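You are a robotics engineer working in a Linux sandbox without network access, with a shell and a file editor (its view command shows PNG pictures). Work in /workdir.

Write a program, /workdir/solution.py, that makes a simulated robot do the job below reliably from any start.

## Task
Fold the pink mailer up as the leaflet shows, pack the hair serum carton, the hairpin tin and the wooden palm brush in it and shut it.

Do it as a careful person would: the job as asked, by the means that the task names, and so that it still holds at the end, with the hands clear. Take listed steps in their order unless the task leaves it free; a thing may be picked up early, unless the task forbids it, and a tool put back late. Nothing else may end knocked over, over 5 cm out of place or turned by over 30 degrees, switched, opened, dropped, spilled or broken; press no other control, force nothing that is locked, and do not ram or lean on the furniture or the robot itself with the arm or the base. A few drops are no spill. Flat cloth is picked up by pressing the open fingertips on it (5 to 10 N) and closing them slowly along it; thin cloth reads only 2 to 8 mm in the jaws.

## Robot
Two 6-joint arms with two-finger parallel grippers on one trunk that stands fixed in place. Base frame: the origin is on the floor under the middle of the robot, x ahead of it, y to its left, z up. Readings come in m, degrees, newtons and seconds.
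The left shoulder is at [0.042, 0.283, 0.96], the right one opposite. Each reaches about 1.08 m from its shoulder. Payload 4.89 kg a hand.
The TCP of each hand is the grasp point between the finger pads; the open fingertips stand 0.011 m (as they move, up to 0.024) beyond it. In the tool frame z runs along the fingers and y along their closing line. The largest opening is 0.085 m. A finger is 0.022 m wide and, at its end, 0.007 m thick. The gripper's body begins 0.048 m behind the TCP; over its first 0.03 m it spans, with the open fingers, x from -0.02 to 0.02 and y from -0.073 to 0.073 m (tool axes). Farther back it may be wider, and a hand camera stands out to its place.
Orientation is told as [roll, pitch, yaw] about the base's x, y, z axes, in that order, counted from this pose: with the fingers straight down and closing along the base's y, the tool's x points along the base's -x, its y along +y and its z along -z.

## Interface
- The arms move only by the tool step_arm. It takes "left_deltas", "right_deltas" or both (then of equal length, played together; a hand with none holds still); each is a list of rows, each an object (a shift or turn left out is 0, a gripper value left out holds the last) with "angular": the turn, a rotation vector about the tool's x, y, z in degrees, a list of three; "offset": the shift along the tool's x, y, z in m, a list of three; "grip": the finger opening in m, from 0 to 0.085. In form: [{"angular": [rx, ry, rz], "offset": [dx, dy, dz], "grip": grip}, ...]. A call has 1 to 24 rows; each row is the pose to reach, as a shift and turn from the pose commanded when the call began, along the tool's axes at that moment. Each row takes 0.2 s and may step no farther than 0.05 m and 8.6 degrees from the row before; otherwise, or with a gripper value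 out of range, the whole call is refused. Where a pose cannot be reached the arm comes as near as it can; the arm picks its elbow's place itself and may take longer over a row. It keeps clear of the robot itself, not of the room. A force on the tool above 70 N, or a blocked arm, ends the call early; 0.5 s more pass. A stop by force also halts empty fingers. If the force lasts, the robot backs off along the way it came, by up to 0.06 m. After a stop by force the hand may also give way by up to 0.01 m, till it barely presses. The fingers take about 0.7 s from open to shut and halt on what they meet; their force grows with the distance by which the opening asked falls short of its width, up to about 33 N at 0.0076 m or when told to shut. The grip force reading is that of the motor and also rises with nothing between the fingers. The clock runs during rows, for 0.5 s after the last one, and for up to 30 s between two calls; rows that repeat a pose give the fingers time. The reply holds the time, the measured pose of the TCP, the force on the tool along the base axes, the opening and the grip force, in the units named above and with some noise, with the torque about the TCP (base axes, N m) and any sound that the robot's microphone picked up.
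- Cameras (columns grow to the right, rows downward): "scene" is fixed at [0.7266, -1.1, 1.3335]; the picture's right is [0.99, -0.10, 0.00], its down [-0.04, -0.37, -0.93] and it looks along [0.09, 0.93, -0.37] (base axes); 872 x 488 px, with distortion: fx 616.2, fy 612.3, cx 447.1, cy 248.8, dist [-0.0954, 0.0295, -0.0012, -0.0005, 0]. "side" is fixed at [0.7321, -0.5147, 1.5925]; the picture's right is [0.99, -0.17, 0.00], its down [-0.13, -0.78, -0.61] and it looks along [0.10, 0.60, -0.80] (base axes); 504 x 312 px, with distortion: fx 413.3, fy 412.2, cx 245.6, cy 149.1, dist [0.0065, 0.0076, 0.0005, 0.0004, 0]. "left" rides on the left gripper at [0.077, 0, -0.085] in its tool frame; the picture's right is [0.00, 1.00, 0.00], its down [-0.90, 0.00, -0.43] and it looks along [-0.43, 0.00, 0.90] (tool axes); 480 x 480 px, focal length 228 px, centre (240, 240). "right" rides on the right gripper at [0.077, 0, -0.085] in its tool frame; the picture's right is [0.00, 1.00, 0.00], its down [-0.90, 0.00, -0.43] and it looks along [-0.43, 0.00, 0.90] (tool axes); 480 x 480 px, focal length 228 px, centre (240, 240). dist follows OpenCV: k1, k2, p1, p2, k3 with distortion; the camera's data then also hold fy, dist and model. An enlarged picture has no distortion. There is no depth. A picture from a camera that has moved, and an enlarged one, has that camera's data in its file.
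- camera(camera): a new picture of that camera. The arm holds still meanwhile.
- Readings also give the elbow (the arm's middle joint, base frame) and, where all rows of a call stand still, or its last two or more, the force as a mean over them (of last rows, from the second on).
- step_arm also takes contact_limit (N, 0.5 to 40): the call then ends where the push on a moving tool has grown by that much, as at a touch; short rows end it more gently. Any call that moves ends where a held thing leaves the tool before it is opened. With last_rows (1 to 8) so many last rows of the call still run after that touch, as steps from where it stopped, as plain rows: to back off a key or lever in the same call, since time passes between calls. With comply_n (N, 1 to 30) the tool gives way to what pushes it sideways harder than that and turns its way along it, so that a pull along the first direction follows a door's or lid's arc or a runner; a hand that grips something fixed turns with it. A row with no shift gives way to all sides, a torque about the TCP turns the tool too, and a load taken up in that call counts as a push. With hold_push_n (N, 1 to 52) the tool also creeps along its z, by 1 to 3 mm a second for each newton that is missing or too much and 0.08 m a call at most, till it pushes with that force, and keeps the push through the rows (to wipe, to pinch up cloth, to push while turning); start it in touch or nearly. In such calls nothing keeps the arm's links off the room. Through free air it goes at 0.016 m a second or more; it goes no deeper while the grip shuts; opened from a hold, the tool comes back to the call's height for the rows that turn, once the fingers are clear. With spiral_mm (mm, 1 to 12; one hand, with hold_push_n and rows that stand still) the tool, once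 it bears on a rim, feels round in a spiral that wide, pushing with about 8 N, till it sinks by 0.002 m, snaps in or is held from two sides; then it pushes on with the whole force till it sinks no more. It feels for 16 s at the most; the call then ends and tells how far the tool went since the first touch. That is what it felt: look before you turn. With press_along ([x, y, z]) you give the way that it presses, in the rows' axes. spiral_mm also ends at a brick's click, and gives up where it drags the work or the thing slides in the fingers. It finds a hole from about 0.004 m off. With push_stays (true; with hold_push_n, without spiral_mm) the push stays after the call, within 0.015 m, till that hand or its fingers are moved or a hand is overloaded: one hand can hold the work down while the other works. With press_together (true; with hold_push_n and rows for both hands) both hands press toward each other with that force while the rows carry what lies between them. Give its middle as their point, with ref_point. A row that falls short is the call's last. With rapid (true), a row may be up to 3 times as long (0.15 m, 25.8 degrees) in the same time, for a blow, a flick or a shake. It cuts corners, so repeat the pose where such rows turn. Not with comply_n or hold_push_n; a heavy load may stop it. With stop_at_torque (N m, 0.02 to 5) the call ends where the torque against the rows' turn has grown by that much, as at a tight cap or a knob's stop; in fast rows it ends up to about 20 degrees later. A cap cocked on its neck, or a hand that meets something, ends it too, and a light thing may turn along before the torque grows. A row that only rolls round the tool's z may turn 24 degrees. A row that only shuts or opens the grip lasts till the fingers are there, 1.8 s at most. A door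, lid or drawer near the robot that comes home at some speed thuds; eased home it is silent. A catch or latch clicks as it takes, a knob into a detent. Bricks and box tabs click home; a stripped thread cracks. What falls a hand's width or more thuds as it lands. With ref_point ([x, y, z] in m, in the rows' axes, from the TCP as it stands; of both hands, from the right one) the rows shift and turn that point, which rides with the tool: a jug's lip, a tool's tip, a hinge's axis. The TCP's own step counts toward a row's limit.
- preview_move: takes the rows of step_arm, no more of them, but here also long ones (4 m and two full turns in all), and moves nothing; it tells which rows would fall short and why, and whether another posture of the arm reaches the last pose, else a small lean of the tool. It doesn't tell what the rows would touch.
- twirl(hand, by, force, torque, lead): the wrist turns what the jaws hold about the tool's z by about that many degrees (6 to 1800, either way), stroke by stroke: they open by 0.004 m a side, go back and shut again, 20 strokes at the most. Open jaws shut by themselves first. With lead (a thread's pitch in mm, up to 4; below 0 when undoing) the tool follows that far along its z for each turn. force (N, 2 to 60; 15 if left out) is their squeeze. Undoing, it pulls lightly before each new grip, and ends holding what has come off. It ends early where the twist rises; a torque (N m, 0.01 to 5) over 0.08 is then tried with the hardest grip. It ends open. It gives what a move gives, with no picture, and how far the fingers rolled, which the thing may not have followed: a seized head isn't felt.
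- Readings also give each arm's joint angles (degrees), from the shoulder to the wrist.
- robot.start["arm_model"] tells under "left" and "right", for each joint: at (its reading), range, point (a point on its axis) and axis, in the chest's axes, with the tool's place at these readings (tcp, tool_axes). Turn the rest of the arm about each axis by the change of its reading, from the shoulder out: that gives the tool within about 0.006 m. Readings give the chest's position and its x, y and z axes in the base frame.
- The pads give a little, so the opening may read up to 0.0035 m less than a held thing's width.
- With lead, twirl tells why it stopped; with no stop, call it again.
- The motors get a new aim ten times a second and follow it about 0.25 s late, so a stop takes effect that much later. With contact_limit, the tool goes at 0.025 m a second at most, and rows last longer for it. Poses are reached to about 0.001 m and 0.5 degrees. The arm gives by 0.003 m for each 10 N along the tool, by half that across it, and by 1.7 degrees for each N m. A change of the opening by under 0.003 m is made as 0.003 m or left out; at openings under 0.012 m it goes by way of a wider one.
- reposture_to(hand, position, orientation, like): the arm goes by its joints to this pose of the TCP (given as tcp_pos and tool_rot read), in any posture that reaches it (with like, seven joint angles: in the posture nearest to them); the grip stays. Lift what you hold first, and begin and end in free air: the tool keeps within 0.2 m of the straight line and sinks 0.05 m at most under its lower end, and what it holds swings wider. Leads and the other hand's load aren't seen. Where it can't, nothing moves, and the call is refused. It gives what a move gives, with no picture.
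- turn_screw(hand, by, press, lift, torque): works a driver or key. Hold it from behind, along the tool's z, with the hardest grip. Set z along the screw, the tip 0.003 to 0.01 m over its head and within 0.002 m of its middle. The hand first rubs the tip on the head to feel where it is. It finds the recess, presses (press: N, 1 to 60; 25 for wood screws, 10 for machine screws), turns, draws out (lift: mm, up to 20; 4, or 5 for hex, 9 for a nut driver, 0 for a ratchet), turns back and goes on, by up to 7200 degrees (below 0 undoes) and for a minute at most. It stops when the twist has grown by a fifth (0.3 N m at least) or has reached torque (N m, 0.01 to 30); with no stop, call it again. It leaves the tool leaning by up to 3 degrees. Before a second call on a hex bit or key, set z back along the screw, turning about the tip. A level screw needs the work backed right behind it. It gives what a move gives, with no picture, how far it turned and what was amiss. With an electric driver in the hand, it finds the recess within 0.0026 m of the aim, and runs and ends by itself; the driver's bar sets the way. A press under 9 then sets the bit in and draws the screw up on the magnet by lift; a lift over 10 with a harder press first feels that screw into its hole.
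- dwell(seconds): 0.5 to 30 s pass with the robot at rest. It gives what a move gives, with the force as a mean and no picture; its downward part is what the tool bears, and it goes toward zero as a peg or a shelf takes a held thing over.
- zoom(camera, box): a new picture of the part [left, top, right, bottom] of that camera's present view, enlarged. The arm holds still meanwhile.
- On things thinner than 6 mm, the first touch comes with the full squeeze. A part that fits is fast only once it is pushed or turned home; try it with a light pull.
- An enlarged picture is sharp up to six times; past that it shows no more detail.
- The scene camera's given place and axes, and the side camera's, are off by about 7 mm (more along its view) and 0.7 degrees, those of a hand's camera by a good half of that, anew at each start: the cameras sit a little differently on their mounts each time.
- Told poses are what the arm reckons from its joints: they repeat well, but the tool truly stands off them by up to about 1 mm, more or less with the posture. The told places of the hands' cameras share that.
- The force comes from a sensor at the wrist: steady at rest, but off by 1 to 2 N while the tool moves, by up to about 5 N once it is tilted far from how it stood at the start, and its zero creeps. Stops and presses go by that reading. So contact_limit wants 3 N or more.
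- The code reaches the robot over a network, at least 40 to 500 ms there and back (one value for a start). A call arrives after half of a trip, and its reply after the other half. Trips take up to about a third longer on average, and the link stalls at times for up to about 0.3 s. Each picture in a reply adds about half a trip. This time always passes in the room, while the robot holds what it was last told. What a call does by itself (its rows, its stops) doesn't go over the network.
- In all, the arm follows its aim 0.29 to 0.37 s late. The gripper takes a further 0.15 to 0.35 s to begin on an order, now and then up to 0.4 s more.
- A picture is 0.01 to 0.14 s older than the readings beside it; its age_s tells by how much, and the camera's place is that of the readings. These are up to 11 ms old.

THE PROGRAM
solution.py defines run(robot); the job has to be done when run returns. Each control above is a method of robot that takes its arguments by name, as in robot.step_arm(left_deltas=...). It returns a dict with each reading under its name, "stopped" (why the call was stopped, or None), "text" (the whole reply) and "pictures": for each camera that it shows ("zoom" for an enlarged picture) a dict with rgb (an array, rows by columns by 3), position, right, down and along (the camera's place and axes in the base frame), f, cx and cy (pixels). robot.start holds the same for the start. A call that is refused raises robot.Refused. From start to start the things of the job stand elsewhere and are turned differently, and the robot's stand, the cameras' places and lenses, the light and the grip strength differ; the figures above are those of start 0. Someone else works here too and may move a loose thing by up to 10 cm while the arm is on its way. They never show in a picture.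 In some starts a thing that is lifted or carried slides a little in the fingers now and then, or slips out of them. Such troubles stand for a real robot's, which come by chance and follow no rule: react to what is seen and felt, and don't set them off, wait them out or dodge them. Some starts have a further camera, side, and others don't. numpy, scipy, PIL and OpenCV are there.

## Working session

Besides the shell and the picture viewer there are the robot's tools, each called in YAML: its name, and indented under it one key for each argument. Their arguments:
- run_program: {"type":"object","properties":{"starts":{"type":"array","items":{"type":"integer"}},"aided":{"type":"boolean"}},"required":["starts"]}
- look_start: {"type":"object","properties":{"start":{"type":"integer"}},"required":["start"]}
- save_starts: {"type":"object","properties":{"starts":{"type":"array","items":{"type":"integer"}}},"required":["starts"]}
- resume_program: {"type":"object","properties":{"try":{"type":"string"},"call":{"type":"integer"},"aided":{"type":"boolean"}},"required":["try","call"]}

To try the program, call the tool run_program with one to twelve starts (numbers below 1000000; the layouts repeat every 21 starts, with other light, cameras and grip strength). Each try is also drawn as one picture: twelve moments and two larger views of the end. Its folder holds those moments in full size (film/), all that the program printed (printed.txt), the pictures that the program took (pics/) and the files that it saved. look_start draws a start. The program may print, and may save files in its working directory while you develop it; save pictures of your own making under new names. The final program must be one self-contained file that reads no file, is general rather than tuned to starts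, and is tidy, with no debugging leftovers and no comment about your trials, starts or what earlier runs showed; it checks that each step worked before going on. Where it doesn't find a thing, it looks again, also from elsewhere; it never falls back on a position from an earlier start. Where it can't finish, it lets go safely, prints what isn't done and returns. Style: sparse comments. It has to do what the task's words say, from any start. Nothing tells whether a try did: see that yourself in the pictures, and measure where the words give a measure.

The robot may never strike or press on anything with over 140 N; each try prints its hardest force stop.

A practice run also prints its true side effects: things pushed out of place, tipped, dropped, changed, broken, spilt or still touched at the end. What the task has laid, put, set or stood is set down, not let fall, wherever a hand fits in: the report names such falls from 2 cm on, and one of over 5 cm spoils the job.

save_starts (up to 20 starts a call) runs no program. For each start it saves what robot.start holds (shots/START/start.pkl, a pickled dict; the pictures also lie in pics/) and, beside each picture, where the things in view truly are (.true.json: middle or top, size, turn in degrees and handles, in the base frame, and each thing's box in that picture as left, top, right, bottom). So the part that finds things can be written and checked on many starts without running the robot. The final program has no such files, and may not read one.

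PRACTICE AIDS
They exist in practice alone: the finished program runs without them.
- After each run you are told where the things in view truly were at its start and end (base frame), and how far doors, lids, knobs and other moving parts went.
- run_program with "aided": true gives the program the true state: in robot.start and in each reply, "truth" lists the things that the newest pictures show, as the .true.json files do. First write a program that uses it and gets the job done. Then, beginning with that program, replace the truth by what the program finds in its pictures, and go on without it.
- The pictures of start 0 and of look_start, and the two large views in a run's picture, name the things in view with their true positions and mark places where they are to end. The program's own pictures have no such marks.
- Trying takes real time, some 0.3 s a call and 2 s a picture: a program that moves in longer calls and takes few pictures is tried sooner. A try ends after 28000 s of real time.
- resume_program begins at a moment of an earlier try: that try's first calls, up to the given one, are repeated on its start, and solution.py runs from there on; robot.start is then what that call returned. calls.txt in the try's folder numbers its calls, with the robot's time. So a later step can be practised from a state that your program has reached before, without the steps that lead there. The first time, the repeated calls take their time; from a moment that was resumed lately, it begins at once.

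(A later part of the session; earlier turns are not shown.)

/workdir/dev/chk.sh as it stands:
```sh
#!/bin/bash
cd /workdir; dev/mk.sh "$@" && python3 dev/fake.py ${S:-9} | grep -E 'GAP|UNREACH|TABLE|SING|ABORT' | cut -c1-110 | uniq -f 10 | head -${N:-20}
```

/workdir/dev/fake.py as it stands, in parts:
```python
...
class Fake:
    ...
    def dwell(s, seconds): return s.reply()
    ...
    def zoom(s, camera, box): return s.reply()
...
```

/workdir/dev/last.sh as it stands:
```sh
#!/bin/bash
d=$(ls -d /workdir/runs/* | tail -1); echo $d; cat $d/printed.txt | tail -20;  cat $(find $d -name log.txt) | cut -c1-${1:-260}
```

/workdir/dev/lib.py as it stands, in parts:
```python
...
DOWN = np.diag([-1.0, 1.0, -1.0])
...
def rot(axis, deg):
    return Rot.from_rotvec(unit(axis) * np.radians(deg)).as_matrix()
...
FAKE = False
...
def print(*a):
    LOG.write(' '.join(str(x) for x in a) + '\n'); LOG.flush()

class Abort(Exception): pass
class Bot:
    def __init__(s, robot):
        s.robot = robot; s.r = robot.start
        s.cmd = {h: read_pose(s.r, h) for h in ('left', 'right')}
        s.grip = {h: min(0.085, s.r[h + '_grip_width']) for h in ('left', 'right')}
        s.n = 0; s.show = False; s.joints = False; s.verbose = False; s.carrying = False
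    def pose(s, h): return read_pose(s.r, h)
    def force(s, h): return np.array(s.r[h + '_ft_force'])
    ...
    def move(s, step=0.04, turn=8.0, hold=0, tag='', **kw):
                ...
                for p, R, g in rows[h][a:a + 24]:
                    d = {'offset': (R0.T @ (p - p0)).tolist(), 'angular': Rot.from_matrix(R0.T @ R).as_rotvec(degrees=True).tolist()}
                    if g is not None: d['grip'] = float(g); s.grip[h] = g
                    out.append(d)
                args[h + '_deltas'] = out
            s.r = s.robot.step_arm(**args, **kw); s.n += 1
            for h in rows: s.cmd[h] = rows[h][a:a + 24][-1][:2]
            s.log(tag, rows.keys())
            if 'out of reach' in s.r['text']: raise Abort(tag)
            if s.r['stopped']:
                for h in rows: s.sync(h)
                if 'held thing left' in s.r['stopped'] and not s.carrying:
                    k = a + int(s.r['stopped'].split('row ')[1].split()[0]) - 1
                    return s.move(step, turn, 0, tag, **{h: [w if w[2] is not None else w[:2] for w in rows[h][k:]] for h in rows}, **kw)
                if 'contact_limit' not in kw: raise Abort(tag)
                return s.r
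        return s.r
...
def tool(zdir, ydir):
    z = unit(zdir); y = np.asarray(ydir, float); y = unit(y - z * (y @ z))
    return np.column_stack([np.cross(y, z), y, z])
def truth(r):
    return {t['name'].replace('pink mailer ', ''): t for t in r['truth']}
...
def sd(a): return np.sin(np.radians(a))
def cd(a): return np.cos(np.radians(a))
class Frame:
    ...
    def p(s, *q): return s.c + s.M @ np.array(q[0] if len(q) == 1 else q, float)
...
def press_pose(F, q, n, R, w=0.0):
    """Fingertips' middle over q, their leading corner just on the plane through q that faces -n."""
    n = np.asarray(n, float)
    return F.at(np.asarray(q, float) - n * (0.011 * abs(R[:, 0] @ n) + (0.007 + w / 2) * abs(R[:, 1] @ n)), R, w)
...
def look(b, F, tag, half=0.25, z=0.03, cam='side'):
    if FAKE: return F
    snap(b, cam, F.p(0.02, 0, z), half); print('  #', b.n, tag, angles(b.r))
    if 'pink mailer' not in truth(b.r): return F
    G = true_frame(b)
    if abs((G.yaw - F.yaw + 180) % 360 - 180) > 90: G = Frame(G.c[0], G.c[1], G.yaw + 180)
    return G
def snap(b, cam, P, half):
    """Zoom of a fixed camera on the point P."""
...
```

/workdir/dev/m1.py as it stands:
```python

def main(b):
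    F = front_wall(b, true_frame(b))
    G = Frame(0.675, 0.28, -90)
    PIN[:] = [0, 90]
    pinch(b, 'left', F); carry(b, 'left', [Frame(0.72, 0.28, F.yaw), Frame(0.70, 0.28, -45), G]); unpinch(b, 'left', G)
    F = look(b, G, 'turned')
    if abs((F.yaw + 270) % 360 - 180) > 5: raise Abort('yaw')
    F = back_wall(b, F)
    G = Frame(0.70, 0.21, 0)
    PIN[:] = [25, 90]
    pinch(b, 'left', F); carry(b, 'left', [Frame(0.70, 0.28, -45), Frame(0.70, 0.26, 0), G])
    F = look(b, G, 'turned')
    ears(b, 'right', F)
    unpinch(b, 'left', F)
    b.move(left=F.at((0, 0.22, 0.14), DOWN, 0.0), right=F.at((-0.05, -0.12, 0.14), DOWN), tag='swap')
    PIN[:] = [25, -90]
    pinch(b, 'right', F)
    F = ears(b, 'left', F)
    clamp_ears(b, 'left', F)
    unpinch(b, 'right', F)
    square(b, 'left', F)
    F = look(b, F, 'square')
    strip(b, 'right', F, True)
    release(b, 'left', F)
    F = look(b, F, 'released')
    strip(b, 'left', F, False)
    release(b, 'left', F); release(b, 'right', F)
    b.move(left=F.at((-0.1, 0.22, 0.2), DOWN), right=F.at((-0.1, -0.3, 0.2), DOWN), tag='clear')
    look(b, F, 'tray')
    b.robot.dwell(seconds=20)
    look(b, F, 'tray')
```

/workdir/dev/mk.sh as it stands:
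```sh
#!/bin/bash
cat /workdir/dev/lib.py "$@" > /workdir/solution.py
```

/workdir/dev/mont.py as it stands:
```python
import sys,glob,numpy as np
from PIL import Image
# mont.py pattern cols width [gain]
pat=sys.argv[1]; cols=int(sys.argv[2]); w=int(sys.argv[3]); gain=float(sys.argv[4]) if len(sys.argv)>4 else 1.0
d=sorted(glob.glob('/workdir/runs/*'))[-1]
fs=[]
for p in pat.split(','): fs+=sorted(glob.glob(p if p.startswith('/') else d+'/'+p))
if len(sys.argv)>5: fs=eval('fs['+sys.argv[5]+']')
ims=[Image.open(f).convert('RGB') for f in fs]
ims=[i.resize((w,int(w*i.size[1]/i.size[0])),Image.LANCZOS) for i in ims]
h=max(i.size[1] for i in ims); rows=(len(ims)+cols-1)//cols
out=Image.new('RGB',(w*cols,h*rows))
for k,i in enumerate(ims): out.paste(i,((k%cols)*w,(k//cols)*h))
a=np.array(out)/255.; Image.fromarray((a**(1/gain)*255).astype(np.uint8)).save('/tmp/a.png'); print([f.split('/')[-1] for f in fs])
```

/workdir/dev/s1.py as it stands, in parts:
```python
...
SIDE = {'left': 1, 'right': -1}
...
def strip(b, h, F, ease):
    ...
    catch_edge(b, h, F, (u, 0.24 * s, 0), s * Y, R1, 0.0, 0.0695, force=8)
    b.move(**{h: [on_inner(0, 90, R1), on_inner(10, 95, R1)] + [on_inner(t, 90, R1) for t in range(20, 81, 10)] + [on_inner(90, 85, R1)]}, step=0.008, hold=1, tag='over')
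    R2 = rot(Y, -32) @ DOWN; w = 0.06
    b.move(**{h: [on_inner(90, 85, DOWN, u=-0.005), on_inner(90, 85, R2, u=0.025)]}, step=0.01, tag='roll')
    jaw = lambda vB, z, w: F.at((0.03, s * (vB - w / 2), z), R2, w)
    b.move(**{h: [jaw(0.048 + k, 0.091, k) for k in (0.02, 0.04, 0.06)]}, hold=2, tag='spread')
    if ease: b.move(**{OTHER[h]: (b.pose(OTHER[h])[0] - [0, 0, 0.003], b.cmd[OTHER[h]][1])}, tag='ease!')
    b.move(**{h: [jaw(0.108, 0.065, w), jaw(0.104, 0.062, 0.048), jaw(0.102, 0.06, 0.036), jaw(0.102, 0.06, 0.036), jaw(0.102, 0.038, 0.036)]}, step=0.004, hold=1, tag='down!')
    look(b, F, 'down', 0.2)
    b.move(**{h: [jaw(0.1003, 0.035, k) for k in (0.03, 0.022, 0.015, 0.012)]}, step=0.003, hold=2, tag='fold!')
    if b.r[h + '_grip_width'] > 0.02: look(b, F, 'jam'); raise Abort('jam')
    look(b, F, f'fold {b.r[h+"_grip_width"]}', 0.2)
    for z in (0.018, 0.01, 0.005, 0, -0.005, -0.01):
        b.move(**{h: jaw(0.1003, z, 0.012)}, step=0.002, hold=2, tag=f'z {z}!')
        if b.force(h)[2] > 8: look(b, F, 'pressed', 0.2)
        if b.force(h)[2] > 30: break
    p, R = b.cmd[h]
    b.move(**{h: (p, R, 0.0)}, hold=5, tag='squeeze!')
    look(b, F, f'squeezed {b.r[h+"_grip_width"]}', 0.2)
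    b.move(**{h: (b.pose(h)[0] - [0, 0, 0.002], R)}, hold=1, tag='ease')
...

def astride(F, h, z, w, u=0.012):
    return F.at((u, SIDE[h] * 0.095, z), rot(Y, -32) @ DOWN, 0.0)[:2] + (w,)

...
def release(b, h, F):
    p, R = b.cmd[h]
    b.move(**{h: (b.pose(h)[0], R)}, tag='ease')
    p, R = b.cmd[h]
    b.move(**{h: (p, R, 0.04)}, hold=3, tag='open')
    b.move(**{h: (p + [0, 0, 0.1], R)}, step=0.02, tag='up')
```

```bash
cd /workdir && dev/last.sh 200 | tail -n +9 | sed 's/ tilt 0//; s/[lr]lw=[-0-9]* //g' && python3 dev/mont.py 'pics/*zoom.png' 3 560 1.3 -3: >/dev/null
```

```text
[67] square! |l F=[-4  1 25] e=12,1d   
  # 68 square bw=88 fw=93 lbe=90 lfe=90 liw=-0 low=0 lwt=-0 l=-37 rbe=85 rfe=90 M=[0.704, 0.208, 0.741] 0.0
  edge z0=0.0 d=-1.8 f=8.5
[81] ease! |l F=[0 1 6] e=3,1d   
[82] down! |r F=[-1  0  1]   
  # 83 down bw=90 lbe=90 lfe=90 low=0 lwt=-0 rbe=90 rfe=90 riw=133 row=90 rwt=11 M=[0.705, 0.208, 0.741] -1.0
[84] fold! |r F=[0 1 0]   
  # 85 fold 0.0164 bw=90 lbe=90 lfe=90 low=0 lwt=-0 rbe=90 rfe=90 riw=129 row=90 rwt=41 M=[0.705, 0.208, 0.741] -1.0
[86] z 0.018! |r F=[-1 -4  7] e=3,0d   
[87] z 0.01! |r F=[-4 -7 19] e=9,0d   
  # 88 pressed bw=90 lbe=90 lfe=90 low=0 lwt=-0 rbe=90 rfe=90 riw=121 row=90 rwt=55 M=[0.705, 0.208, 0.741] 0.0
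[89] z 0.005! |r F=[-5 -5 25] e=13,0d   
  # 90 pressed bw=90 lbe=90 lfe=90 low=0 lwt=-0 rbe=90 rfe=90 riw=107 row=90 rwt=70 M=[0.705, 0.208, 0.741] 0.0
[91] z 0! |r F=[-4 -4 34] e=18,1d   
  # 92 pressed bw=90 lbe=90 lfe=90 low=0 lwt=-0 rbe=90 rfe=90 riw=107 row=90 rwt=70 M=[0.705, 0.208, 0.741] 0.0
[93] squeeze! |r F=[-2 -6 33] e=17,1d   
  # 94 squeezed 0.0112 bw=90 lbe=90 lfe=90 low=0 lwt=-0 rbe=90 rfe=90 riw=109 row=90 rwt=70 M=[0.705, 0.208, 0.741] 0.0
  # 96 side bw=90 lbe=90 lfe=90 low=0 lwt=-0 rbe=90 rfe=90 riw=111 row=90 rwt=69 M=[0.705, 0.209, 0.741] 0.0
  # 100 released bw=90 fw=91 lbe=85 lfe=89 rbe=90 rfe=90 riw=111 row=90 rwt=69 M=[0.703, 0.21, 0.742] 1.0
  edge z0=0.3 d=-2.8 f=8.7
[114] down! |l F=[0 0 1]   
  # 115 down lbe=89 lfe=89 liw=136 low=89 lwt=9 rbe=90 rfe=90 riw=112 row=90 rwt=68 M=[0.703, 0.209, 0.742] 1.0
[116] fold! |l F=[ 1 -1  3]   
  # 117 fold 0.0143 lbe=90 lfe=90 liw=126 low=90 lwt=46 rbe=90 rfe=90 riw=112 row=90 rwt=68 M=[0.703, 0.21, 0.741] 1.0
[118] z 0.018! |l F=[0 1 5] e=3,0d   
[119] z 0.01! |l F=[ 1  0 18] e=8,1d   
  # 120 pressed lbe=90 lfe=90 liw=108 low=90 lwt=68 rbe=90 rfe=90 riw=112 row=90 rwt=68 M=[0.703, 0.21, 0.741] 0.0
[121] z 0.005! |l F=[-2 -2 29] e=13,1d   
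  # 122 pressed lbe=90 lfe=90 liw=106 low=90 lwt=70 rbe=90 rfe=90 riw=112 row=90 rwt=68 M=[0.703, 0.21, 0.741] 0.0
[123] z 0! |l F=[ 0  1 37] e=17,1d   
  # 124 pressed lbe=90 lfe=90 liw=106 low=90 lwt=70 rbe=90 rfe=90 riw=112 row=90 rwt=68 M=[0.703, 0.21, 0.741] 0.0
[125] squeeze! |l F=[-1  2 38] e=17,1d   
  # 126 squeezed 0.0112 lbe=90 lfe=90 liw=110 low=90 lwt=70 rbe=90 rfe=90 riw=112 row=90 rwt=68 M=[0.703, 0.21, 0.741] 0.0
  # 128 side lbe=90 lfe=90 liw=110 low=90 lwt=70 rbe=90 rfe=90 riw=112 row=90 rwt=68 M=[0.703, 0.21, 0.742] 0.0
  # 136 tray lbe=85 lfe=88 liw=76 low=50 lwt=39 rfe=89 riw=75 row=51 rwt=39 M=[0.697, 0.188, 0.741] -1.0
  # 137 tray lbe=85 lfe=88 liw=76 low=50 lwt=39 rfe=89 riw=75 row=51 rwt=39 M=[0.697, 0.188, 0.741] -1.0
```

```bash
cd /workdir && python3 - <<'E'
s=open('dev/s1.py').read()
old=s[s.index("    look(b, F, f'fold {b.r"):s.index("def astride")]
new='''    def tell(tag):
        if FAKE: return
        snap(b, 'side', F.p(0, 0.06 * s, 0.03), 0.1); T = truth(b.r)
        print('  ', tag, f"w={b.r[h+'_grip_width']} F={b.force(h).round(0)} z={b.pose(h)[0][2]:.4f}", [T[f'{h} {n}']['now'] for n in ('outer wall', 'wall top', 'inner wall') if f'{h} {n}' in T])
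    def down(z, w):
        b.move(**{h: jaw(0.1003, z, 0.012)[:2] + (w,)}, step=0.002, hold=3); tell(f'z {z} w {w}')
    if ease:
        for z in (0.025, 0.015, 0.005, -0.003, -0.01): down(z, 0.0)
        for z, w in ((-0.005, 0.012), (-0.005, 0.0), (0.012, 0.0), (0.012, 0.012), (0.012, 0.0), (0, 0.0)): down(z, w)
    else:
        for z, w in ((0.025, 0.0), (0.025, 0.0105), (0.017, 0.0105), (0.012, 0.0105), (0.005, 0.0105), (0.015, 0.0105), (0.015, 0.0), (0.005, 0.0), (-0.005, 0.0)): down(z, w)
    b.move(**{h: (b.pose(h)[0] - [0, 0, 0.002], b.cmd[h][1])}, hold=1, tag='ease')
    return look(b, F, 'side', 0.2)

'''
s=s.replace(old,new).replace("    look(b, F, 'down', 0.2)\n","")
open('dev/s1.py','w').write(s)
E
dev/chk.sh dev/s1.py dev/m1.py; python3 - <<'E'
from PIL import Image
import glob
f=sorted(glob.glob('/workdir/runs/027_start9/pics/*zoom.png'))
im=Image.open(f[0]); print(im.size)
im.crop((200,150,500,520)).resize((900,1110),Image.LANCZOS).save('/tmp/b.png')
E
```

```text
(504, 313)
```

run_program:
  starts: [9]
  aided: true

```text
start 9: the program ran to its end; ended at 421 s after 159 calls; force stops 0; side effects: none; picture: runs/028_start9/film.png
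truly, at the start (base frame, m): pink mailer middle [0.776, 0.173, 0.741], turned -99.0 degrees; hair serum carton middle [0.838, -0.153, 0.757], turned -85.0 degrees; pink mailer inside top [0.78, 0.172, 0.743], turned -99.0 degrees; hairpin tin middle [0.754, -0.167, 0.756], turned -78.0 degrees; wooden palm brush middle [0.922, -0.14, 0.757], turned -75.0 degrees; pink mailer left front ear middle [0.712, 0.302, 0.741], turned to -0.0 degrees (shut 90.0, open 0.0); pink mailer front wall middle [0.691, 0.187, 0.741], turned to 0.0 degrees (shut 90.0, open 0.0); pink mailer left outer wall middle [0.798, 0.304, 0.741], turned to -0.0 degrees (shut 90.0, open 0.0); goods board middle [0.838, -0.153, 0.744], turned -81.0 degrees; pink mailer left wall top middle [0.804, 0.341, 0.741], turned to -0.0 degrees (shut 90.0, open 0.0); pink mailer left inner wall middle [0.81, 0.378, 0.741], turned to -0.0 degrees (shut 90.0, open 0.0); pink mailer left back ear middle [0.878, 0.275, 0.741], turned to 0.0 degrees (shut 90.0, open 0.0); pink mailer back wall middle [0.861, 0.158, 0.741], turned to -0.0 degrees (shut 90.0, open 0.0); pink mailer right inner wall middle [0.742, -0.032, 0.741], turned to -0.0 degrees (shut 90.0, open 0.0); pink mailer right front ear middle [0.673, 0.07, 0.741], turned to -0.0 degrees (shut 90.0, open 0.0); hair towel middle [0.989, -0.393, 0.758], its own corners [[0.944, -0.27, 0.744], [1.063, -0.308, 0.743], [1.13, -0.418, 0.743], [0.932, -0.479, 0.743]], 34% lying open
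truly, at the end (base frame, m): pink mailer middle [0.704, 0.211, 0.741], turned -89.0 degrees; hair serum carton middle [0.838, -0.153, 0.757], turned -85.0 degrees; pink mailer inside top [0.708, 0.211, 0.743], turned -89.0 degrees; hairpin tin middle [0.754, -0.167, 0.756], turned -78.0 degrees; wooden palm brush middle [0.922, -0.14, 0.757], turned -75.0 degrees; pink mailer left wall top middle [0.703, 0.306, 0.811], turned to 87.2 degrees (shut 90.0, open 0.0); pink mailer left lid wing middle [0.783, 0.324, 0.85], turned to 0.0 degrees (shut 90.0, open 0.0); pink mailer left front ear middle [0.675, 0.306, 0.774], turned to 89.5 degrees (shut 90.0, open 0.0); pink mailer left outer wall middle [0.703, 0.309, 0.776], turned to 89.6 degrees (shut 90.0, open 0.0); pink mailer left inner wall middle [0.703, 0.302, 0.777], turned to 92.2 degrees (shut 90.0, open 0.0); pink mailer left back ear middle [0.732, 0.306, 0.774], turned to 89.5 degrees (shut 90.0, open 0.0); pink mailer right wall top middle [0.705, 0.116, 0.81], turned to 92.6 degrees (shut 90.0, open 0.0); pink mailer right lid wing middle [0.785, 0.099, 0.85], turned to 1.0 degrees (shut 90.0, open 0.0); pink mailer right front ear middle [0.677, 0.115, 0.774], turned to 89.5 degrees (shut 90.0, open 0.0); pink mailer right outer wall middle [0.705, 0.112, 0.776], turned to 89.6 degrees (shut 90.0, open 0.0); pink mailer front wall middle [0.653, 0.21, 0.776], turned to 90.7 degrees (shut 90.0, open 0.0)
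truly, parts that move: pink mailer left front ear turns from 90 (shut) to 0 (open) degrees: -0 at the start, -51.5 to 159.5 on the way, 89.5 at the end; pink mailer front wall turns from 90 (shut) to 0 (open) degrees: 0 at the start, 0 to 153.1 on the way, 90.7 at the end; pink mailer left outer wall turns from 90 (shut) to 0 (open) degrees: -0 at the start, -0.1 to 90.4 on the way, 89.6 at the end; pink mailer left wall top turns from 90 (shut) to 0 (open) degrees: -0 at the start, -0 to 88.4 on the way, 87.2 at the end; pink mailer left inner wall turns from 90 (shut) to 0 (open) degrees: -0 at the start, -0 to 136.3 on the way, 92.2 at the end; pink mailer left back ear turns from 90 (shut) to 0 (open) degrees: 0 at the start, -53.5 to 152 on the way, 89.5 at the end; pink mailer back wall turns from 90 (shut) to 0 (open) degrees: -0 at the start, -0 to 153.7 on the way, 90.4 at the end; pink mailer right inner wall turns from 90 (shut) to 0 (open) degrees: -0 at the start, -0 to 135.5 on the way, 86.8 at the end
```

```bash
cd /workdir && dev/last.sh 200 | tail -n +11 | sed 's/ tilt 0//; s/[lr]lw=[-0-9]* //g' && python3 dev/mont.py 'pics/*zoom.png' 3 560 1.3 -3: >/dev/null
```

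```text
  edge z0=0.0 d=-2.0 f=9.1
[81] ease! |l F=[-1  1  8] e=3,0d   
[82] down! |r F=[-1  0  0]   
[83] fold! |r F=[-1  2 -1] e=2,0d   
   z 0.025 w 0.0 w=0.0091 F=[-2. -8. 14.] z=0.7922 [90.4, 58.3, 121.2]
   z 0.015 w 0.0 w=0.0091 F=[ -6. -10.  29.] z=0.7912 [90.4, 60.5, 119.1]
   z 0.005 w 0.0 w=0.0091 F=[-3. -9. 29.] z=0.7819 [90.3, 61.9, 117.9]
   z -0.003 w 0.0 w=0.0091 F=[-3. -8. 40.] z=0.7794 [90.1, 67.0, 113.0]
   z -0.01 w 0.0 w=0.0095 F=[ -5. -10.  51.] z=0.7788 [90.0, 69.9, 110.2]
[94]  |r F=[ 0 -3 37] e=20,1d  heard: click 
   z -0.005 w 0.012 w=0.0129 F=[-0. -3. 37.] z=0.7750 [90.3, 94.4, 85.9]
   z -0.005 w 0.0 w=0.0095 F=[-1. -7. 35.] z=0.7751 [89.7, 94.8, 85.6]
   z 0.012 w 0.0 w=0.0095 F=[ 1. -2.  8.] z=0.7752 [89.7, 94.8, 85.6]
   z 0.012 w 0.012 w=0.0123 F=[-2. -1.  1.] z=0.7759 [89.6, 93.7, 85.6]
   z 0.012 w 0.0 w=0.0095 F=[-2. -3.  1.] z=0.7759 [89.8, 93.6, 86.9]
   z 0 w 0.0 w=0.0091 F=[-2. -7. 29.] z=0.7756 [90.0, 93.6, 86.8]
  # 107 side bw=90 lbe=90 lfe=90 low=0 lwt=-0 rbe=90 rfe=90 riw=87 row=90 rwt=94 M=[0.706, 0.21, 0.741] 0.0
  # 111 released bw=90 fw=91 lbe=85 lfe=90 rbe=90 rfe=90 riw=87 row=90 rwt=94 M=[0.705, 0.211, 0.742] 0.0
  edge z0=0.4 d=-3.7 f=9.7
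[126] down! |l F=[1 0 1]   
[127] fold! |l F=[2 0 2]   
   z 0.025 w 0.0 w=0.0091 F=[-3.  6. 18.] z=0.7943 [90.4, 58.7, 120.9]
   z 0.025 w 0.0105 w=0.0109 F=[ 0. -3. -1.] z=0.7940 [90.4, 55.2, 121.7]
   z 0.017 w 0.0105 w=0.0112 F=[1. 1. 6.] z=0.7805 [90.4, 56.9, 120.7]
   z 0.012 w 0.0105 w=0.0112 F=[ 0.  2. 13.] z=0.7793 [90.0, 67.1, 111.1]
   z 0.005 w 0.0105 w=0.0112 F=[ 0.  1. 26.] z=0.7783 [89.9, 69.6, 108.7]
   z 0.015 w 0.0105 w=0.0112 F=[ 0. -0.  6.] z=0.7787 [89.9, 69.4, 108.9]
   z 0.015 w 0.0 w=0.0091 F=[1. 3. 5.] z=0.7787 [90.0, 69.1, 111.0]
   z 0.005 w 0.0 w=0.0091 F=[-2.  3. 26.] z=0.7786 [90.0, 69.7, 110.4]
[144]  |l F=[-5  3 45] e=21,1d  heard: click 
   z -0.005 w 0.0 w=0.0095 F=[-5.  3. 45.] z=0.7766 [89.7, 87.5, 93.0]
  # 147 side lbe=90 lfe=90 liw=92 low=90 lwt=88 rbe=90 rfe=90 riw=87 row=90 rwt=94 M=[0.705, 0.21, 0.741] 0.0
  # 155 tray fw=91 lbe=90 lfe=90 liw=92 low=90 lwt=87 rfe=90 row=90 rwt=93 M=[0.704, 0.211, 0.741] 1.0
  # 156 tray fw=91 lbe=90 lfe=90 liw=92 low=90 lwt=87 rfe=90 row=90 rwt=93 M=[0.704, 0.211, 0.741] 1.0
```

```bash
cd /workdir && python3 - <<'E'
s=open('dev/s1.py').read()
old=s[s.index("    def tell(tag):"):s.index("def astride")]
new='''    b.heard = ''
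    for z, w in ((0.017, 0.011), (0.01, 0.011), (0.014, 0.011), (0.014, 0), (0.005, 0), (-0.004, 0), (-0.011, 0), (-0.009, 0.012), (0.014, 0.012), (0.014, 0), (0, 0), (-0.012, 0), (-0.01, 0.012)):
        b.move(**{h: jaw(0.1003, z, 0.012)[:2] + (w,)}, step=0.002, hold=3)
        if 'click' in b.heard or FAKE: break
    print('  latch', z, w, b.force(h), b.heard)
    if 'click' not in b.heard and not FAKE: raise Abort('no click')
    b.move(**{h: (b.pose(h)[0] - [0, 0, 0.002], b.cmd[h][1], 0.0)}, hold=3, tag='ease')
    return look(b, F, 'side', 0.2)

'''
s=s.replace(old,new)
open('dev/s1.py','w').write(s)
l=open('dev/lib.py').read()
l=l.replace("            if 'out of reach' in","            s.heard += ''.join(t for t in s.r['text'].split('\\n') if t.startswith('heard'))\n            if 'out of reach' in").replace("s.carrying = False","s.carrying = False; s.heard = ''")
open('dev/lib.py','w').write(l)
open('dev/s2.py','w').write('''
HINGE = np.array([0.0515, 0, 0.071]); LID = 0.0995
def dirn(a): return np.array([-sd(a), 0, cd(a)])
def sideways(s, a, tilt=0):
    z = -s * Y * cd(tilt) - dirn(a) * sd(tilt); x = dirn(a) * cd(tilt) - s * Y * sd(tilt)
    return np.column_stack([x, np.cross(z, x), z])

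def crease_tuck(b, h, F, lam):
    s = SIDE[h]; T = HINGE + LID * dirn(lam)
    def at(tau, v, w): return F.at(T + 0.042 * dirn(lam + tau) + s * v * Y, sideways(s, lam + tau))[:2] + (w,)
    b.move(**{h: [F.at((0.02, s * 0.17, 0.16), rot(X, -45 * s) @ rot(Z, 90 * s) @ DOWN, 0.07), at(0, 0.13, 0.07), at(0, 0.06, 0.07)]}, tag='by tuck')
    b.move(**{h: at(0, 0.06, 0.0)}, hold=5, tag='pinch')
    b.move(**{h: [at(t, 0.06, 0.0) for t in range(5, 101, 5)]}, hold=3, tag='crease!')
    look(b, F, 'tuck', 0.2, 0.1)
    b.move(**{h: [at(t, 0.06, 0.0) for t in range(92, 51, -8)]}, tag='back')
    b.move(**{h: at(52, 0.06, 0.04)}, hold=3, tag='open')
    b.move(**{h: at(52, 0.17, 0.04)}, tag='out')

def fold_wing(b, h, F, lam):
    s = SIDE[h]; R = sideways(s, lam); w = 0.07
    def at(out, n, w=w): return F.at(HINGE + 0.058 * dirn(lam) + (n - w / 2) * dirn(lam + 90) + s * (0.087 + out) * Y, R, w)
    b.move(**{h: [at(0.1, -0.035), at(0.036, -0.035)]}, tag='by wing')
    arc = [(0.036, 0.0), (0.033, 0.028), (0.018, 0.042), (0, 0.045), (-0.018, 0.044), (-0.032, 0.04)]
    b.move(**{h: [at(*k) for k in arc]}, step=0.006, hold=1, tag='sweep!')
    look(b, F, 'swept', 0.2, 0.1)
    b.move(**{h: [at(-0.032, k - 0.0015, k) for k in (0.04, 0.025, 0.014)]}, hold=4, tag='squeeze!')
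    b.robot.dwell(seconds=8)
    look(b, F, 'squeezed', 0.2, 0.1)
    b.move(**{h: at(-0.032, 0.043)}, hold=3, tag='open')
    b.move(**{h: at(0.08, 0.043)}, step=0.015, tag='out')
    return look(b, F, 'wing', 0.2, 0.1)

def hold_wall(b, h, F):
    s = SIDE[h]
    b.move(**{h: [F.at((0, s * 0.18, 0.15), rot(X, -45 * s) @ rot(Z, 90 * s) @ DOWN, 0.04), astride(F, h, 0.11, 0.04), astride(F, h, 0.04, 0.04)]}, tag='astride')
    b.move(**{h: astride(F, h, 0.04, 0.0)}, hold=4, tag='clamp')

def wedge(F, s, lam, tau, back=0.0, roll=None, w=None):
    T = HINGE + LID * dirn(lam); r = 0.035
    B = T - r * dirn(lam) - 0.0015 * dirn(lam + 90); A = T + r * dirn(lam + tau) - 0.0015 * dirn(lam + tau + 90)
    a = lam + tau / 2 if roll is None else roll
    w = w or np.linalg.norm(A - B)
    return F.at(B + w / 2 * dirn(a) + back * dirn(a - 90) + s * 0.062 * Y, sideways(s, a - 90, 12), w, (-0.011, 0, 0))

def shut(b, F, lam):
    hold = lambda v, z: F.at((0.01, v, z), sideways(1, 0, 3), 0.0, (-0.011, 0, 0))
    b.move(left=[hold(0.2, 0.12), hold(0.093, 0.085)], tag='holder')
    b.move(left=hold(0.093, 0.064), step=0.003, hold=2, tag='press!')
    p, R, w = wedge(F, -1, lam, 52, 0.018)
    b.move(right=[F.at((0.05, -0.2, 0.17), sideways(-1, -30, 30), w), (p - 0.1 * F.M[:, 1], R, w), (p, R, w)], tag='by lid')
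    look(b, F, 'by lid', 0.2, 0.1)
    b.move(right=[wedge(F, -1, l, 52) for l in np.arange(lam, 30, 5)] + [wedge(F, -1, 30 + k, 52 + k * 65 / 15) for k in np.arange(0, 15.1, 0.75)], hold=3, tag='wedge!')
    look(b, F, 'wedge', 0.2, 0.1)
    b.move(right=[wedge(F, -1, l, 117) for l in range(47, 64, 2)], hold=1, tag='in!')
    look(b, F, 'in', 0.2, 0.1)
    b.move(right=[wedge(F, -1, 63, 117, 0, a, w) for a, w in ((115, 0.045), (108, 0.05), (100, 0.06), (90, 0.07))], hold=2, tag='let go')
    b.move(right=[wedge(F, -1, l, 90, 0, 90, 0.07) for l in range(66, 97, 3)], hold=2, tag='shut!')
    look(b, F, 'pressed', 0.2, 0.06)
    b.robot.dwell(seconds=25)
    p, R, w = wedge(F, -1, 90, 90, 0, 90, 0.07)
    b.move(right=[(p + [0, 0, 0.02], R), (p + [0, -0.08, 0.08], R)], step=0.01, tag='off')
    b.move(left=[hold(0.093, 0.085), hold(0.2, 0.14)], step=0.01, tag='off')
    look(b, F, 'shut', 0.2, 0.06)
    b.robot.dwell(seconds=25)
    look(b, F, 'shut', 0.2, 0.06)
''')
m=open('dev/m1.py').read()
m=m[:m.index("    release(b, 'left', F); release")]+"""    release(b, 'right', F)
    lam = -37
    crease_tuck(b, 'right', F, lam)
    F = fold_wing(b, 'right', F, lam)
    hold_wall(b, 'right', F)
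    release(b, 'left', F)
    b.move(left=F.at((0.02, 0.2, 0.16), rot(X, -45) @ rot(Z, 90) @ DOWN, 0.07), tag='turn')
    F = fold_wing(b, 'left', F, lam)
    G = Frame(0.70, 0.10, 0)
    b.move(right=astride(G, 'right', 0.04, 0.0), step=0.015, hold=1, tag='carry')
    release(b, 'right', G)
    F = look(b, G, 'moved')
    shut(b, F, lam)
"""
open('dev/m1.py','w').write(m)
E
dev/chk.sh dev/s1.py dev/s2.py dev/m1.py; python3 dev/fake.py 9 | tail -42 | cut -c1-100
```

```text
[109] by tuck |r F=[0 0 0] e=114,28d q=[ 10 106   2 183   9 175]  UNREACH 218 TABLE -0.042 rw1 SING 7 
[110] by tuck |r F=[0 0 0] e=215,17d q=[ 12 112   2 178  10 175]  UNREACH 218 TABLE -0.042 rw1 SING 10 
[111] pinch |r F=[0 0 0] e=215,17d q=[ 12 112   2 178  10 175]  UNREACH 218 TABLE -0.042 rw1 SING 10 
[112] crease! |r F=[0 0 0] q=[ 13  84  35 209  13 117]  UNREACH 189 TABLE -0.042 rw1 SING 11 
[113] back |r F=[0 0 0] q=[ 13  88  24 201  13 165]  TABLE -0.013 rw2 SING 13 
[114] open |r F=[0 0 0] q=[ 13  88  24 201  13 165]  TABLE 0.004 rw2 SING 13 
[115] out |r F=[0 0 0] q=[  5  80  41 211   5 165]  TABLE 0.004 rw2 SING 5 
[116] by wing |r F=[0 0 0] e=129,10d q=[  8 112   2 153   6 175]  UNREACH 165 TABLE -0.042 rw1 SING 3 
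[117] sweep! |r F=[0 0 0] e=0,42d q=[ 13  92  26 208  13 175]  UNREACH 219 TABLE -0.042 rw1 SING 6 
[118] sweep! |r F=[0 0 0] e=0,42d q=[ 14  94  22 205  14 175]  UNREACH 219 TABLE -0.042 rw2 SING 14 
[119] squeeze! |r F=[0 0 0] e=0,42d q=[ 13  93  24 207  13 175]  UNREACH 219 TABLE -0.042 rw2 SING 13 
[120] open |r F=[0 0 0] e=0,42d q=[ 14  93  23 206  14 175]  UNREACH 219 TABLE -0.042 rw2 SING 14 
[121] out |r F=[0 0 0] e=0,41d q=[  6  85  42 216   6 175]  UNREACH 219 TABLE -0.042 rw2 SING 6 
[122] astride |r F=[0 0 0] q=[ 36  50  77 154 108  32]  SING 7 
[130] sweep! |l F=[0 0 0] q=[-20  62  58  30  19  37]  SING 19 
[134] out |l F=[0 0 0] q=[-27  66  51  26  27  37]  SING 20 
[139] holder |l F=[0 0 0] q=[-15  52  82  55  15  11]  SING 15 
[142] by lid |r F=[0 0 0] e=261,73d q=[  4 112   2 -66   8  84]  UNREACH 464 TABLE -0.042 rw1 SING 8 
[143] wedge! |r F=[0 0 0] q=[  6  52  92 161  12 120]  UNREACH 468 TABLE -0.042 rw1 SING 7 
[144] wedge! |r F=[0 0 0] q=[  6  56  93 187  15 114]  SING 12 
[109] by tuck |r F=[0 0 0] e=114,28d q=[ 10 106   2 183   9 175]  UNREACH 218 TABLE -0.042 rw1 SING 
[110] by tuck |r F=[0 0 0] e=215,17d q=[ 12 112   2 178  10 175]  UNREACH 218 TABLE -0.042 rw1 SING 
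[111] pinch |r F=[0 0 0] e=215,17d q=[ 12 112   2 178  10 175]  UNREACH 218 TABLE -0.042 rw1 SING 10
[112] crease! |r F=[0 0 0] q=[ 13  84  35 209  13 117]  UNREACH 189 TABLE -0.042 rw1 SING 11 
[113] back |r F=[0 0 0] q=[ 13  88  24 201  13 165]  TABLE -0.013 rw2 SING 13 
[114] open |r F=[0 0 0] q=[ 13  88  24 201  13 165]  TABLE 0.004 rw2 SING 13 
[115] out |r F=[0 0 0] q=[  5  80  41 211   5 165]  TABLE 0.004 rw2 SING 5 
[116] by wing |r F=[0 0 0] e=129,10d q=[  8 112   2 153   6 175]  UNREACH 165 TABLE -0.042 rw1 SING 
[117] sweep! |r F=[0 0 0] e=0,42d q=[ 13  92  26 208  13 175]  UNREACH 219 TABLE -0.042 rw1 SING 6 
[118] sweep! |r F=[0 0 0] e=0,42d q=[ 14  94  22 205  14 175]  UNREACH 219 TABLE -0.042 rw2 SING 14 
[119] squeeze! |r F=[0 0 0] e=0,42d q=[ 13  93  24 207  13 175]  UNREACH 219 TABLE -0.042 rw2 SING 1
[120] open |r F=[0 0 0] e=0,42d q=[ 14  93  23 206  14 175]  UNREACH 219 TABLE -0.042 rw2 SING 14 
[121] out |r F=[0 0 0] e=0,41d q=[  6  85  42 216   6 175]  UNREACH 219 TABLE -0.042 rw2 SING 6 
[122] astride |r F=[0 0 0] q=[ 36  50  77 154 108  32]  SING 7 
[123] astride |r F=[0 0 0] q=[ 36  53  77 157 108  32]   
[124] clamp |r F=[0 0 0] q=[ 36  53  77 157 108  32]   
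[125] ease |l F=[0 0 0] q=[ -2  40 115 187  89  -2]   
[126] open |l F=[0 0 0] q=[ -2  40 115 187  89  -2]   
[127] up |l F=[0 0 0] q=[ -2  28 114 174  89  -2]   
[128] turn |l F=[0 0 0] q=[-26  34  86  96  51  55]   
[129] by wing |l F=[0 0 0] q=[-22  79  29  18  22  37]   
[130] sweep! |l F=[0 0 0] q=[-20  62  58  30  19  37]  SING 19 
[131] sweep! |l F=[0 0 0] q=[-19  63  57  30  19  37]  SING 19 
[132] squeeze! |l F=[0 0 0] q=[-19  63  57  30  19  37]  SING 19 
[133] open |l F=[0 0 0] q=[-19  62  58  30  19  37]  SING 19 
[134] out |l F=[0 0 0] q=[-27  66  51  26  27  37]  SING 20 
[135] carry |r F=[0 0 0] q=[ 28  46  93 168 104  24]   
[136] ease |r F=[0 0 0] q=[ 28  46  93 168 104  24]   
[137] open |r F=[0 0 0] q=[ 28  46  93 168 104  24]   
[138] up |r F=[0 0 0] q=[ 28  37  91 157 104  24]   
[139] holder |l F=[0 0 0] q=[-15  52  82  55  15  11]  SING 15 
[140] press! |l F=[0 0 0] q=[-15  54  82  57  15  11]  SING 15 
[141] by lid |r F=[0 0 0] q=[-2 67 39 38 22 96]   
[142] by lid |r F=[0 0 0] e=261,73d q=[  4 112   2 -66   8  84]  UNREACH 464 TABLE -0.042 rw1 SING 8
[143] wedge! |r F=[0 0 0] q=[  6  52  92 161  12 120]  UNREACH 468 TABLE -0.042 rw1 SING 7 
[144] wedge! |r F=[0 0 0] q=[  6  56  93 187  15 114]  SING 12 
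[145] in! |r F=[0 0 0] q=[  7  61  93 206  16 110]  SING 15 
[146] let go |r F=[0 0 0] q=[  7  55  97 181  14 120]  SING 14 
[147] shut! |r F=[0 0 0] q=[  7  59  97 185  14 120]  SING 14 
[148] off |r F=[0 0 0] q=[ -1  40 106 143  12  87]  SING 12 
[149] off |l F=[0 0 0] q=[-24  50  77  43  24   7]  SING 15 
```

```bash
cd /workdir && cat > dev/scan.py <<'E'
import sys, os; sys.path.insert(0,'/workdir/dev')
from fake import *
os.chdir('/tmp')
def load(*fs):
    ns={}; exec(''.join(open('/workdir/dev/'+f).read() for f in fs),ns); ns['FAKE']=True; return ns
def trial(ns, fn, start=9):
    f=Fake(start); Q={'left':[], 'right':[]}; notes=[]
    orig=f.step_arm
    def step(**k):
        r=orig(**k); notes.append(r['text']); r['text']=''
        for h in Q:
            if h+'_deltas' in k: Q[h].append(f.arm[h].q.copy())
        return r
    f.step_arm=step; b=ns['Bot'](f); b.log=lambda *a: None
    fn(b)
    out=''
    for h in Q:
        if Q[h]:
            q=np.array(Q[h]); out+=f" {h[0]}: j3>{q[:,2].min():.0f} j4 {q[:,3].min():.0f}..{q[:,3].max():.0f} j5>{np.minimum(q[:,4],180-q[:,4]).min():.0f} j6 {q[:,5].min():.0f}..{q[:,5].max():.0f}"
    t=' '.join(notes).split()
    for key,fun in (('UNREACH',max),('GAP',min),('TABLE',min),('SING',min)):
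        v=[float(t[i+1]) for i,w in enumerate(t) if w==key]
        if v: out+=f' {key} {fun(v)}'
    return out
E
cat > /tmp/sc.py <<'E'
import sys; sys.path.insert(0,'/workdir/dev')
from scan import *
ns=load('lib.py','s1.py','s2.py'); Frame=ns['Frame']; DOWN=ns['DOWN']
for x,y in ((0.70,0.10),(0.70,0.2)):
  for yaw in (-25,-40,-55):
    F=Frame(x,y,yaw)
    def a(b):
        b.move(right=ns['astride'](F,'right',0.14,0.04)); ns['crease_tuck'](b,'right',F,-37); ns['fold_wing'](b,'right',F,-37)
    print('tuck+wing',x,y,yaw,trial(ns,a))
    def c(b):
        b.move(right=F.at((0,0,0.2),DOWN), left=F.at((0,0.25,0.2),DOWN)); ns['shut'](b,F,-37)
    if y<0.15: print('   shut',trial(ns,c))
  for yaw in (0,20,35):
    F=Frame(x,y,yaw)
    def a(b):
        b.move(left=ns['astride'](F,'left',0.14,0.04)); b.move(left=F.at((0.02, 0.2, 0.16), ns['rot'](ns['X'], -45) @ ns['rot'](ns['Z'], 90) @ DOWN, 0.07)); ns['fold_wing'](b,'left',F,-37)
    print('left wing',x,y,yaw,trial(ns,a))
E
python3 /tmp/sc.py
```

```text
tuck+wing 0.7 0.1 -25  r: j3>74 j4 143..250 j5>20 j6 55..175 UNREACH 220.0 TABLE -0.042 SING 17.0
   shut  l: j3>2 j4 -66..104 j5>33 j6 -28..5 r: j3>45 j4 94..240 j5>5 j6 55..175 UNREACH 710.0 TABLE -0.042 SING 4.0
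tuck+wing 0.7 0.1 -40  r: j3>82 j4 129..262 j5>38 j6 75..175 UNREACH 220.0 TABLE -0.007
   shut  l: j3>2 j4 -66..97 j5>43 j6 -40..4 r: j3>45 j4 94..251 j5>21 j6 70..175 UNREACH 827.0 TABLE -0.042 SING 19.0
tuck+wing 0.7 0.1 -55  r: j3>73 j4 112..271 j5>58 j6 95..175 UNREACH 220.0
   shut  l: j3>2 j4 -66..87 j5>52 j6 -52..3 r: j3>45 j4 94..264 j5>42 j6 85..175 UNREACH 901.0 TABLE -0.042
left wing 0.7 0.1 0  l: j3>37 j4 23..169 j5>10 j6 8..67 SING 10.0
left wing 0.7 0.1 20  l: j3>79 j4 46..163 j5>-7 j6 31..90 SING 0.0
left wing 0.7 0.1 35  l: j3>90 j4 154..260 j5>9 j6 50..175 UNREACH 220.0 TABLE -0.019 SING 6.0
tuck+wing 0.7 0.2 -25  r: j3>67 j4 131..246 j5>30 j6 62..175 UNREACH 220.0 TABLE -0.042
tuck+wing 0.7 0.2 -40  r: j3>63 j4 116..257 j5>51 j6 82..175 UNREACH 220.0 TABLE -0.022
tuck+wing 0.7 0.2 -55  r: j3>51 j4 99..261 j5>58 j6 101..175 UNREACH 220.0 GAP 0.017
left wing 0.7 0.2 0  l: j3>30 j4 19..171 j5>18 j6 -1..56 SING 18.0
left wing 0.7 0.2 20  l: j3>73 j4 42..169 j5>2 j6 21..76 SING 2.0
left wing 0.7 0.2 35  l: j3>95 j4 54..162 j5>-12 j6 37..96 SING 0.0
```

```bash
cd /workdir && python3 - <<'E'
s=open('dev/s2.py').read()
s=s.replace("def at(tau, v, w): return F.at(T + 0.042 * dirn(lam + tau) + s * v * Y, sideways(s, lam + tau))[:2] + (w,)","def at(tau, v, w): return F.at(T + 0.034 * dirn(lam + tau) + s * v * Y, sideways(s, lam + tau, 35))[:2] + (w,)")
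s=s.replace("rot(X, -45 * s) @ rot(Z, 90 * s) @ DOWN, 0.07), at(0, 0.13, 0.07)","rot(X, -45 * s) @ rot(Z, 90 * s) @ DOWN, 0.07), at(0, 0.12, 0.07)")
s=s.replace("R = sideways(s, lam); w = 0.07","R = sideways(s, lam, 28); w = 0.07")
s=s.replace("def at(out, n, w=w): return F.at(HINGE + 0.058 * dirn(lam) + (n - w / 2) * dirn(lam + 90) + s * (0.087 + out) * Y, R, w)","def at(out, n, w=w): return F.at(HINGE + 0.06 * dirn(lam) + (n - w / 2) * dirn(lam + 90) + s * (0.087 + out) * Y, R, w, (0.011, 0, 0))")
old=s[s.index("def wedge"):]
new='''def leaning(s, a, lean):
    z = -s * Y * sd(lean) - Z * cd(lean); c = dirn(a)
    return tool(z, FLIP[0] * (c - Y * (c @ z) / z[1]))
FLIP = [1]

def wedge(F, s, lam, tau, roll=None, gap=None):
    T = HINGE + LID * dirn(lam); r = 0.035
    B = T - r * dirn(lam) - 0.0015 * dirn(lam + 90); A = T + r * dirn(lam + tau) - 0.0015 * dirn(lam + tau + 90)
    a = lam + tau / 2 if roll is None else roll
    gap = np.linalg.norm(A - B) if gap is None else gap
    R = leaning(s, a, 58); w = gap / abs(R[:, 1] @ dirn(a))
    return F.at(B + s * 0.06 * Y, R, w, (0.011 * np.sign(R[:, 0] @ dirn(a + 90)), -FLIP[0] * w / 2, 0))

def shut(b, F, lam):
    R = tool([0, -sd(65), -cd(65)], [0, -cd(65), sd(65)])
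    hold = lambda v, z: F.at((0.01, v, z), R, 0.025, (0, 0.0125, 0))
    b.move(left=[hold(0.16, 0.13), hold(0.0955, 0.085)], tag='holder')
    b.move(left=hold(0.0955, 0.062), step=0.003, hold=2, tag='press!')
    push = lambda l: press_pose(F, HINGE + 0.065 * dirn(l) - 0.0015 * dirn(l + 90) - 0.06 * Y, dirn(l + 90), leaning(-1, 25, 58))
    p, R2, w = push(lam - 25)
    b.move(right=[F.at((0.06, -0.17, 0.17), leaning(-1, 60, 45), 0.0), (p - 0.08 * F.M[:, 1] + [0, 0, 0.03], R2), (p, R2)], tag='by lid')
    look(b, F, 'by lid', 0.2, 0.1)
    b.move(right=[push(l) for l in np.arange(lam - 20, 30, 6)] + [wedge(F, -1, 30, 52, 25, g) for g in (0, 0.015, 0.03, 0.045, 0.063)], hold=2, tag='push!')
    look(b, F, 'open', 0.2, 0.1)
    b.move(right=[wedge(F, -1, 30 + k, 52 + k * 65 / 15) for k in np.arange(0, 15.1, 1)], hold=3, tag='wedge!')
    look(b, F, 'wedge', 0.2, 0.1)
    b.move(right=[wedge(F, -1, l, 117) for l in range(47, 64, 2)], hold=1, tag='in!')
    look(b, F, 'in', 0.2, 0.1)
    b.move(right=[wedge(F, -1, 63, 117, a, w) for a, w in ((115, 0.045), (108, 0.05), (100, 0.06), (90, 0.07))], hold=2, tag='let go')
    b.move(right=[wedge(F, -1, l, 90, 90, 0.07) for l in range(66, 97, 3)], hold=2, tag='shut!')
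    look(b, F, 'pressed', 0.2, 0.06)
    b.robot.dwell(seconds=25)
    p, R2, w = wedge(F, -1, 90, 90, 90, 0.07)
    b.move(right=[(p + [0, 0, 0.02], R2), (p + [0, -0.08, 0.08], R2)], step=0.01, tag='off')
    b.move(left=[hold(0.0955, 0.085), hold(0.18, 0.14)], step=0.01, tag='off')
    look(b, F, 'shut', 0.2, 0.06)
    b.robot.dwell(seconds=25)
    look(b, F, 'shut', 0.2, 0.06)
'''
open('dev/s2.py','w').write(s.replace(old,new))
E
cat > /tmp/sc.py <<'E'
import sys; sys.path.insert(0,'/workdir/dev')
from scan import *
ns=load('lib.py','s1.py','s2.py'); Frame=ns['Frame']; DOWN=ns['DOWN']
for x,y in ((0.70,0.10),(0.70,0.2)):
  for yaw in (-10,0,10):
    F=Frame(x,y,yaw)
    def a(b):
        b.move(right=ns['astride'](F,'right',0.14,0.04)); ns['crease_tuck'](b,'right',F,-37); ns['fold_wing'](b,'right',F,-37)
    print('tuck+wing',x,y,yaw,trial(ns,a))
    def c(b):
        b.move(right=F.at((0,0,0.2),DOWN), left=F.at((0,0.25,0.2),DOWN)); ns['shut'](b,F,-37)
    if y<0.15:
      for f in (1,-1): ns['FLIP'][0]=f; print('   shut',f,trial(ns,c))
    def a(b):
        b.move(left=ns['astride'](F,'left',0.14,0.04)); b.move(left=F.at((0.02, 0.2, 0.16), ns['rot'](ns['X'], -45) @ ns['rot'](ns['Z'], 90) @ DOWN, 0.07)); ns['fold_wing'](b,'left',F,-37)
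    print('   left wing',trial(ns,a))
E
python3 /tmp/sc.py
```

```text
tuck+wing 0.7 0.1 -10  r: j3>51 j4 94..220 j5>22 j6 36..125
   shut 1  l: j3>74 j4 75..109 j5>33 j6 -175..-15 r: j3>45 j4 94..183 j5>35 j6 -90..40 UNREACH 298.0
   shut -1  l: j3>74 j4 75..109 j5>33 j6 -175..-15 r: j3>45 j4 94..183 j5>35 j6 40..175 UNREACH 298.0
   left wing  l: j3>2 j4 -66..168 j5>36 j6 -2..72 UNREACH 679.0 TABLE -0.042
tuck+wing 0.7 0.1 0  r: j3>16 j4 62..212 j5>24 j6 24..104
   shut 1  l: j3>89 j4 92..115 j5>28 j6 -6..150 r: j3>45 j4 94..162 j5>32 j6 -109..30
   shut -1  l: j3>89 j4 92..115 j5>28 j6 -6..150 r: j3>45 j4 94..162 j5>32 j6 30..175 UNREACH 17.0
   left wing  l: j3>36 j4 57..169 j5>33 j6 8..79
tuck+wing 0.7 0.1 10  r: j3>2 j4 -66..159 j5>26 j6 13..89 UNREACH 996.0 TABLE -0.042
   shut 1  l: j3>97 j4 113..142 j5>25 j6 -175..4 r: j3>45 j4 94..138 j5>32 j6 -129..20 UNREACH 178.0
   shut -1  l: j3>97 j4 113..142 j5>25 j6 -175..4 r: j3>45 j4 94..138 j5>32 j6 20..160 UNREACH 178.0
   left wing  l: j3>61 j4 76..167 j5>28 j6 20..91
tuck+wing 0.7 0.2 -10  r: j3>42 j4 104..215 j5>22 j6 43..145
   left wing  l: j3>2 j4 -66..170 j5>42 j6 -11..67 UNREACH 661.0 TABLE -0.042
tuck+wing 0.7 0.2 0  r: j3>2 j4 53..209 j5>22 j6 31..120 UNREACH 188.0 TABLE 0.006
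   left wing  l: j3>27 j4 47..171 j5>38 j6 -1..71
tuck+wing 0.7 0.2 10  r: j3>2 j4 -66..152 j5>24 j6 20..100 UNREACH 973.0 TABLE -0.042
   left wing  l: j3>54 j4 65..171 j5>33 j6 10..79
```

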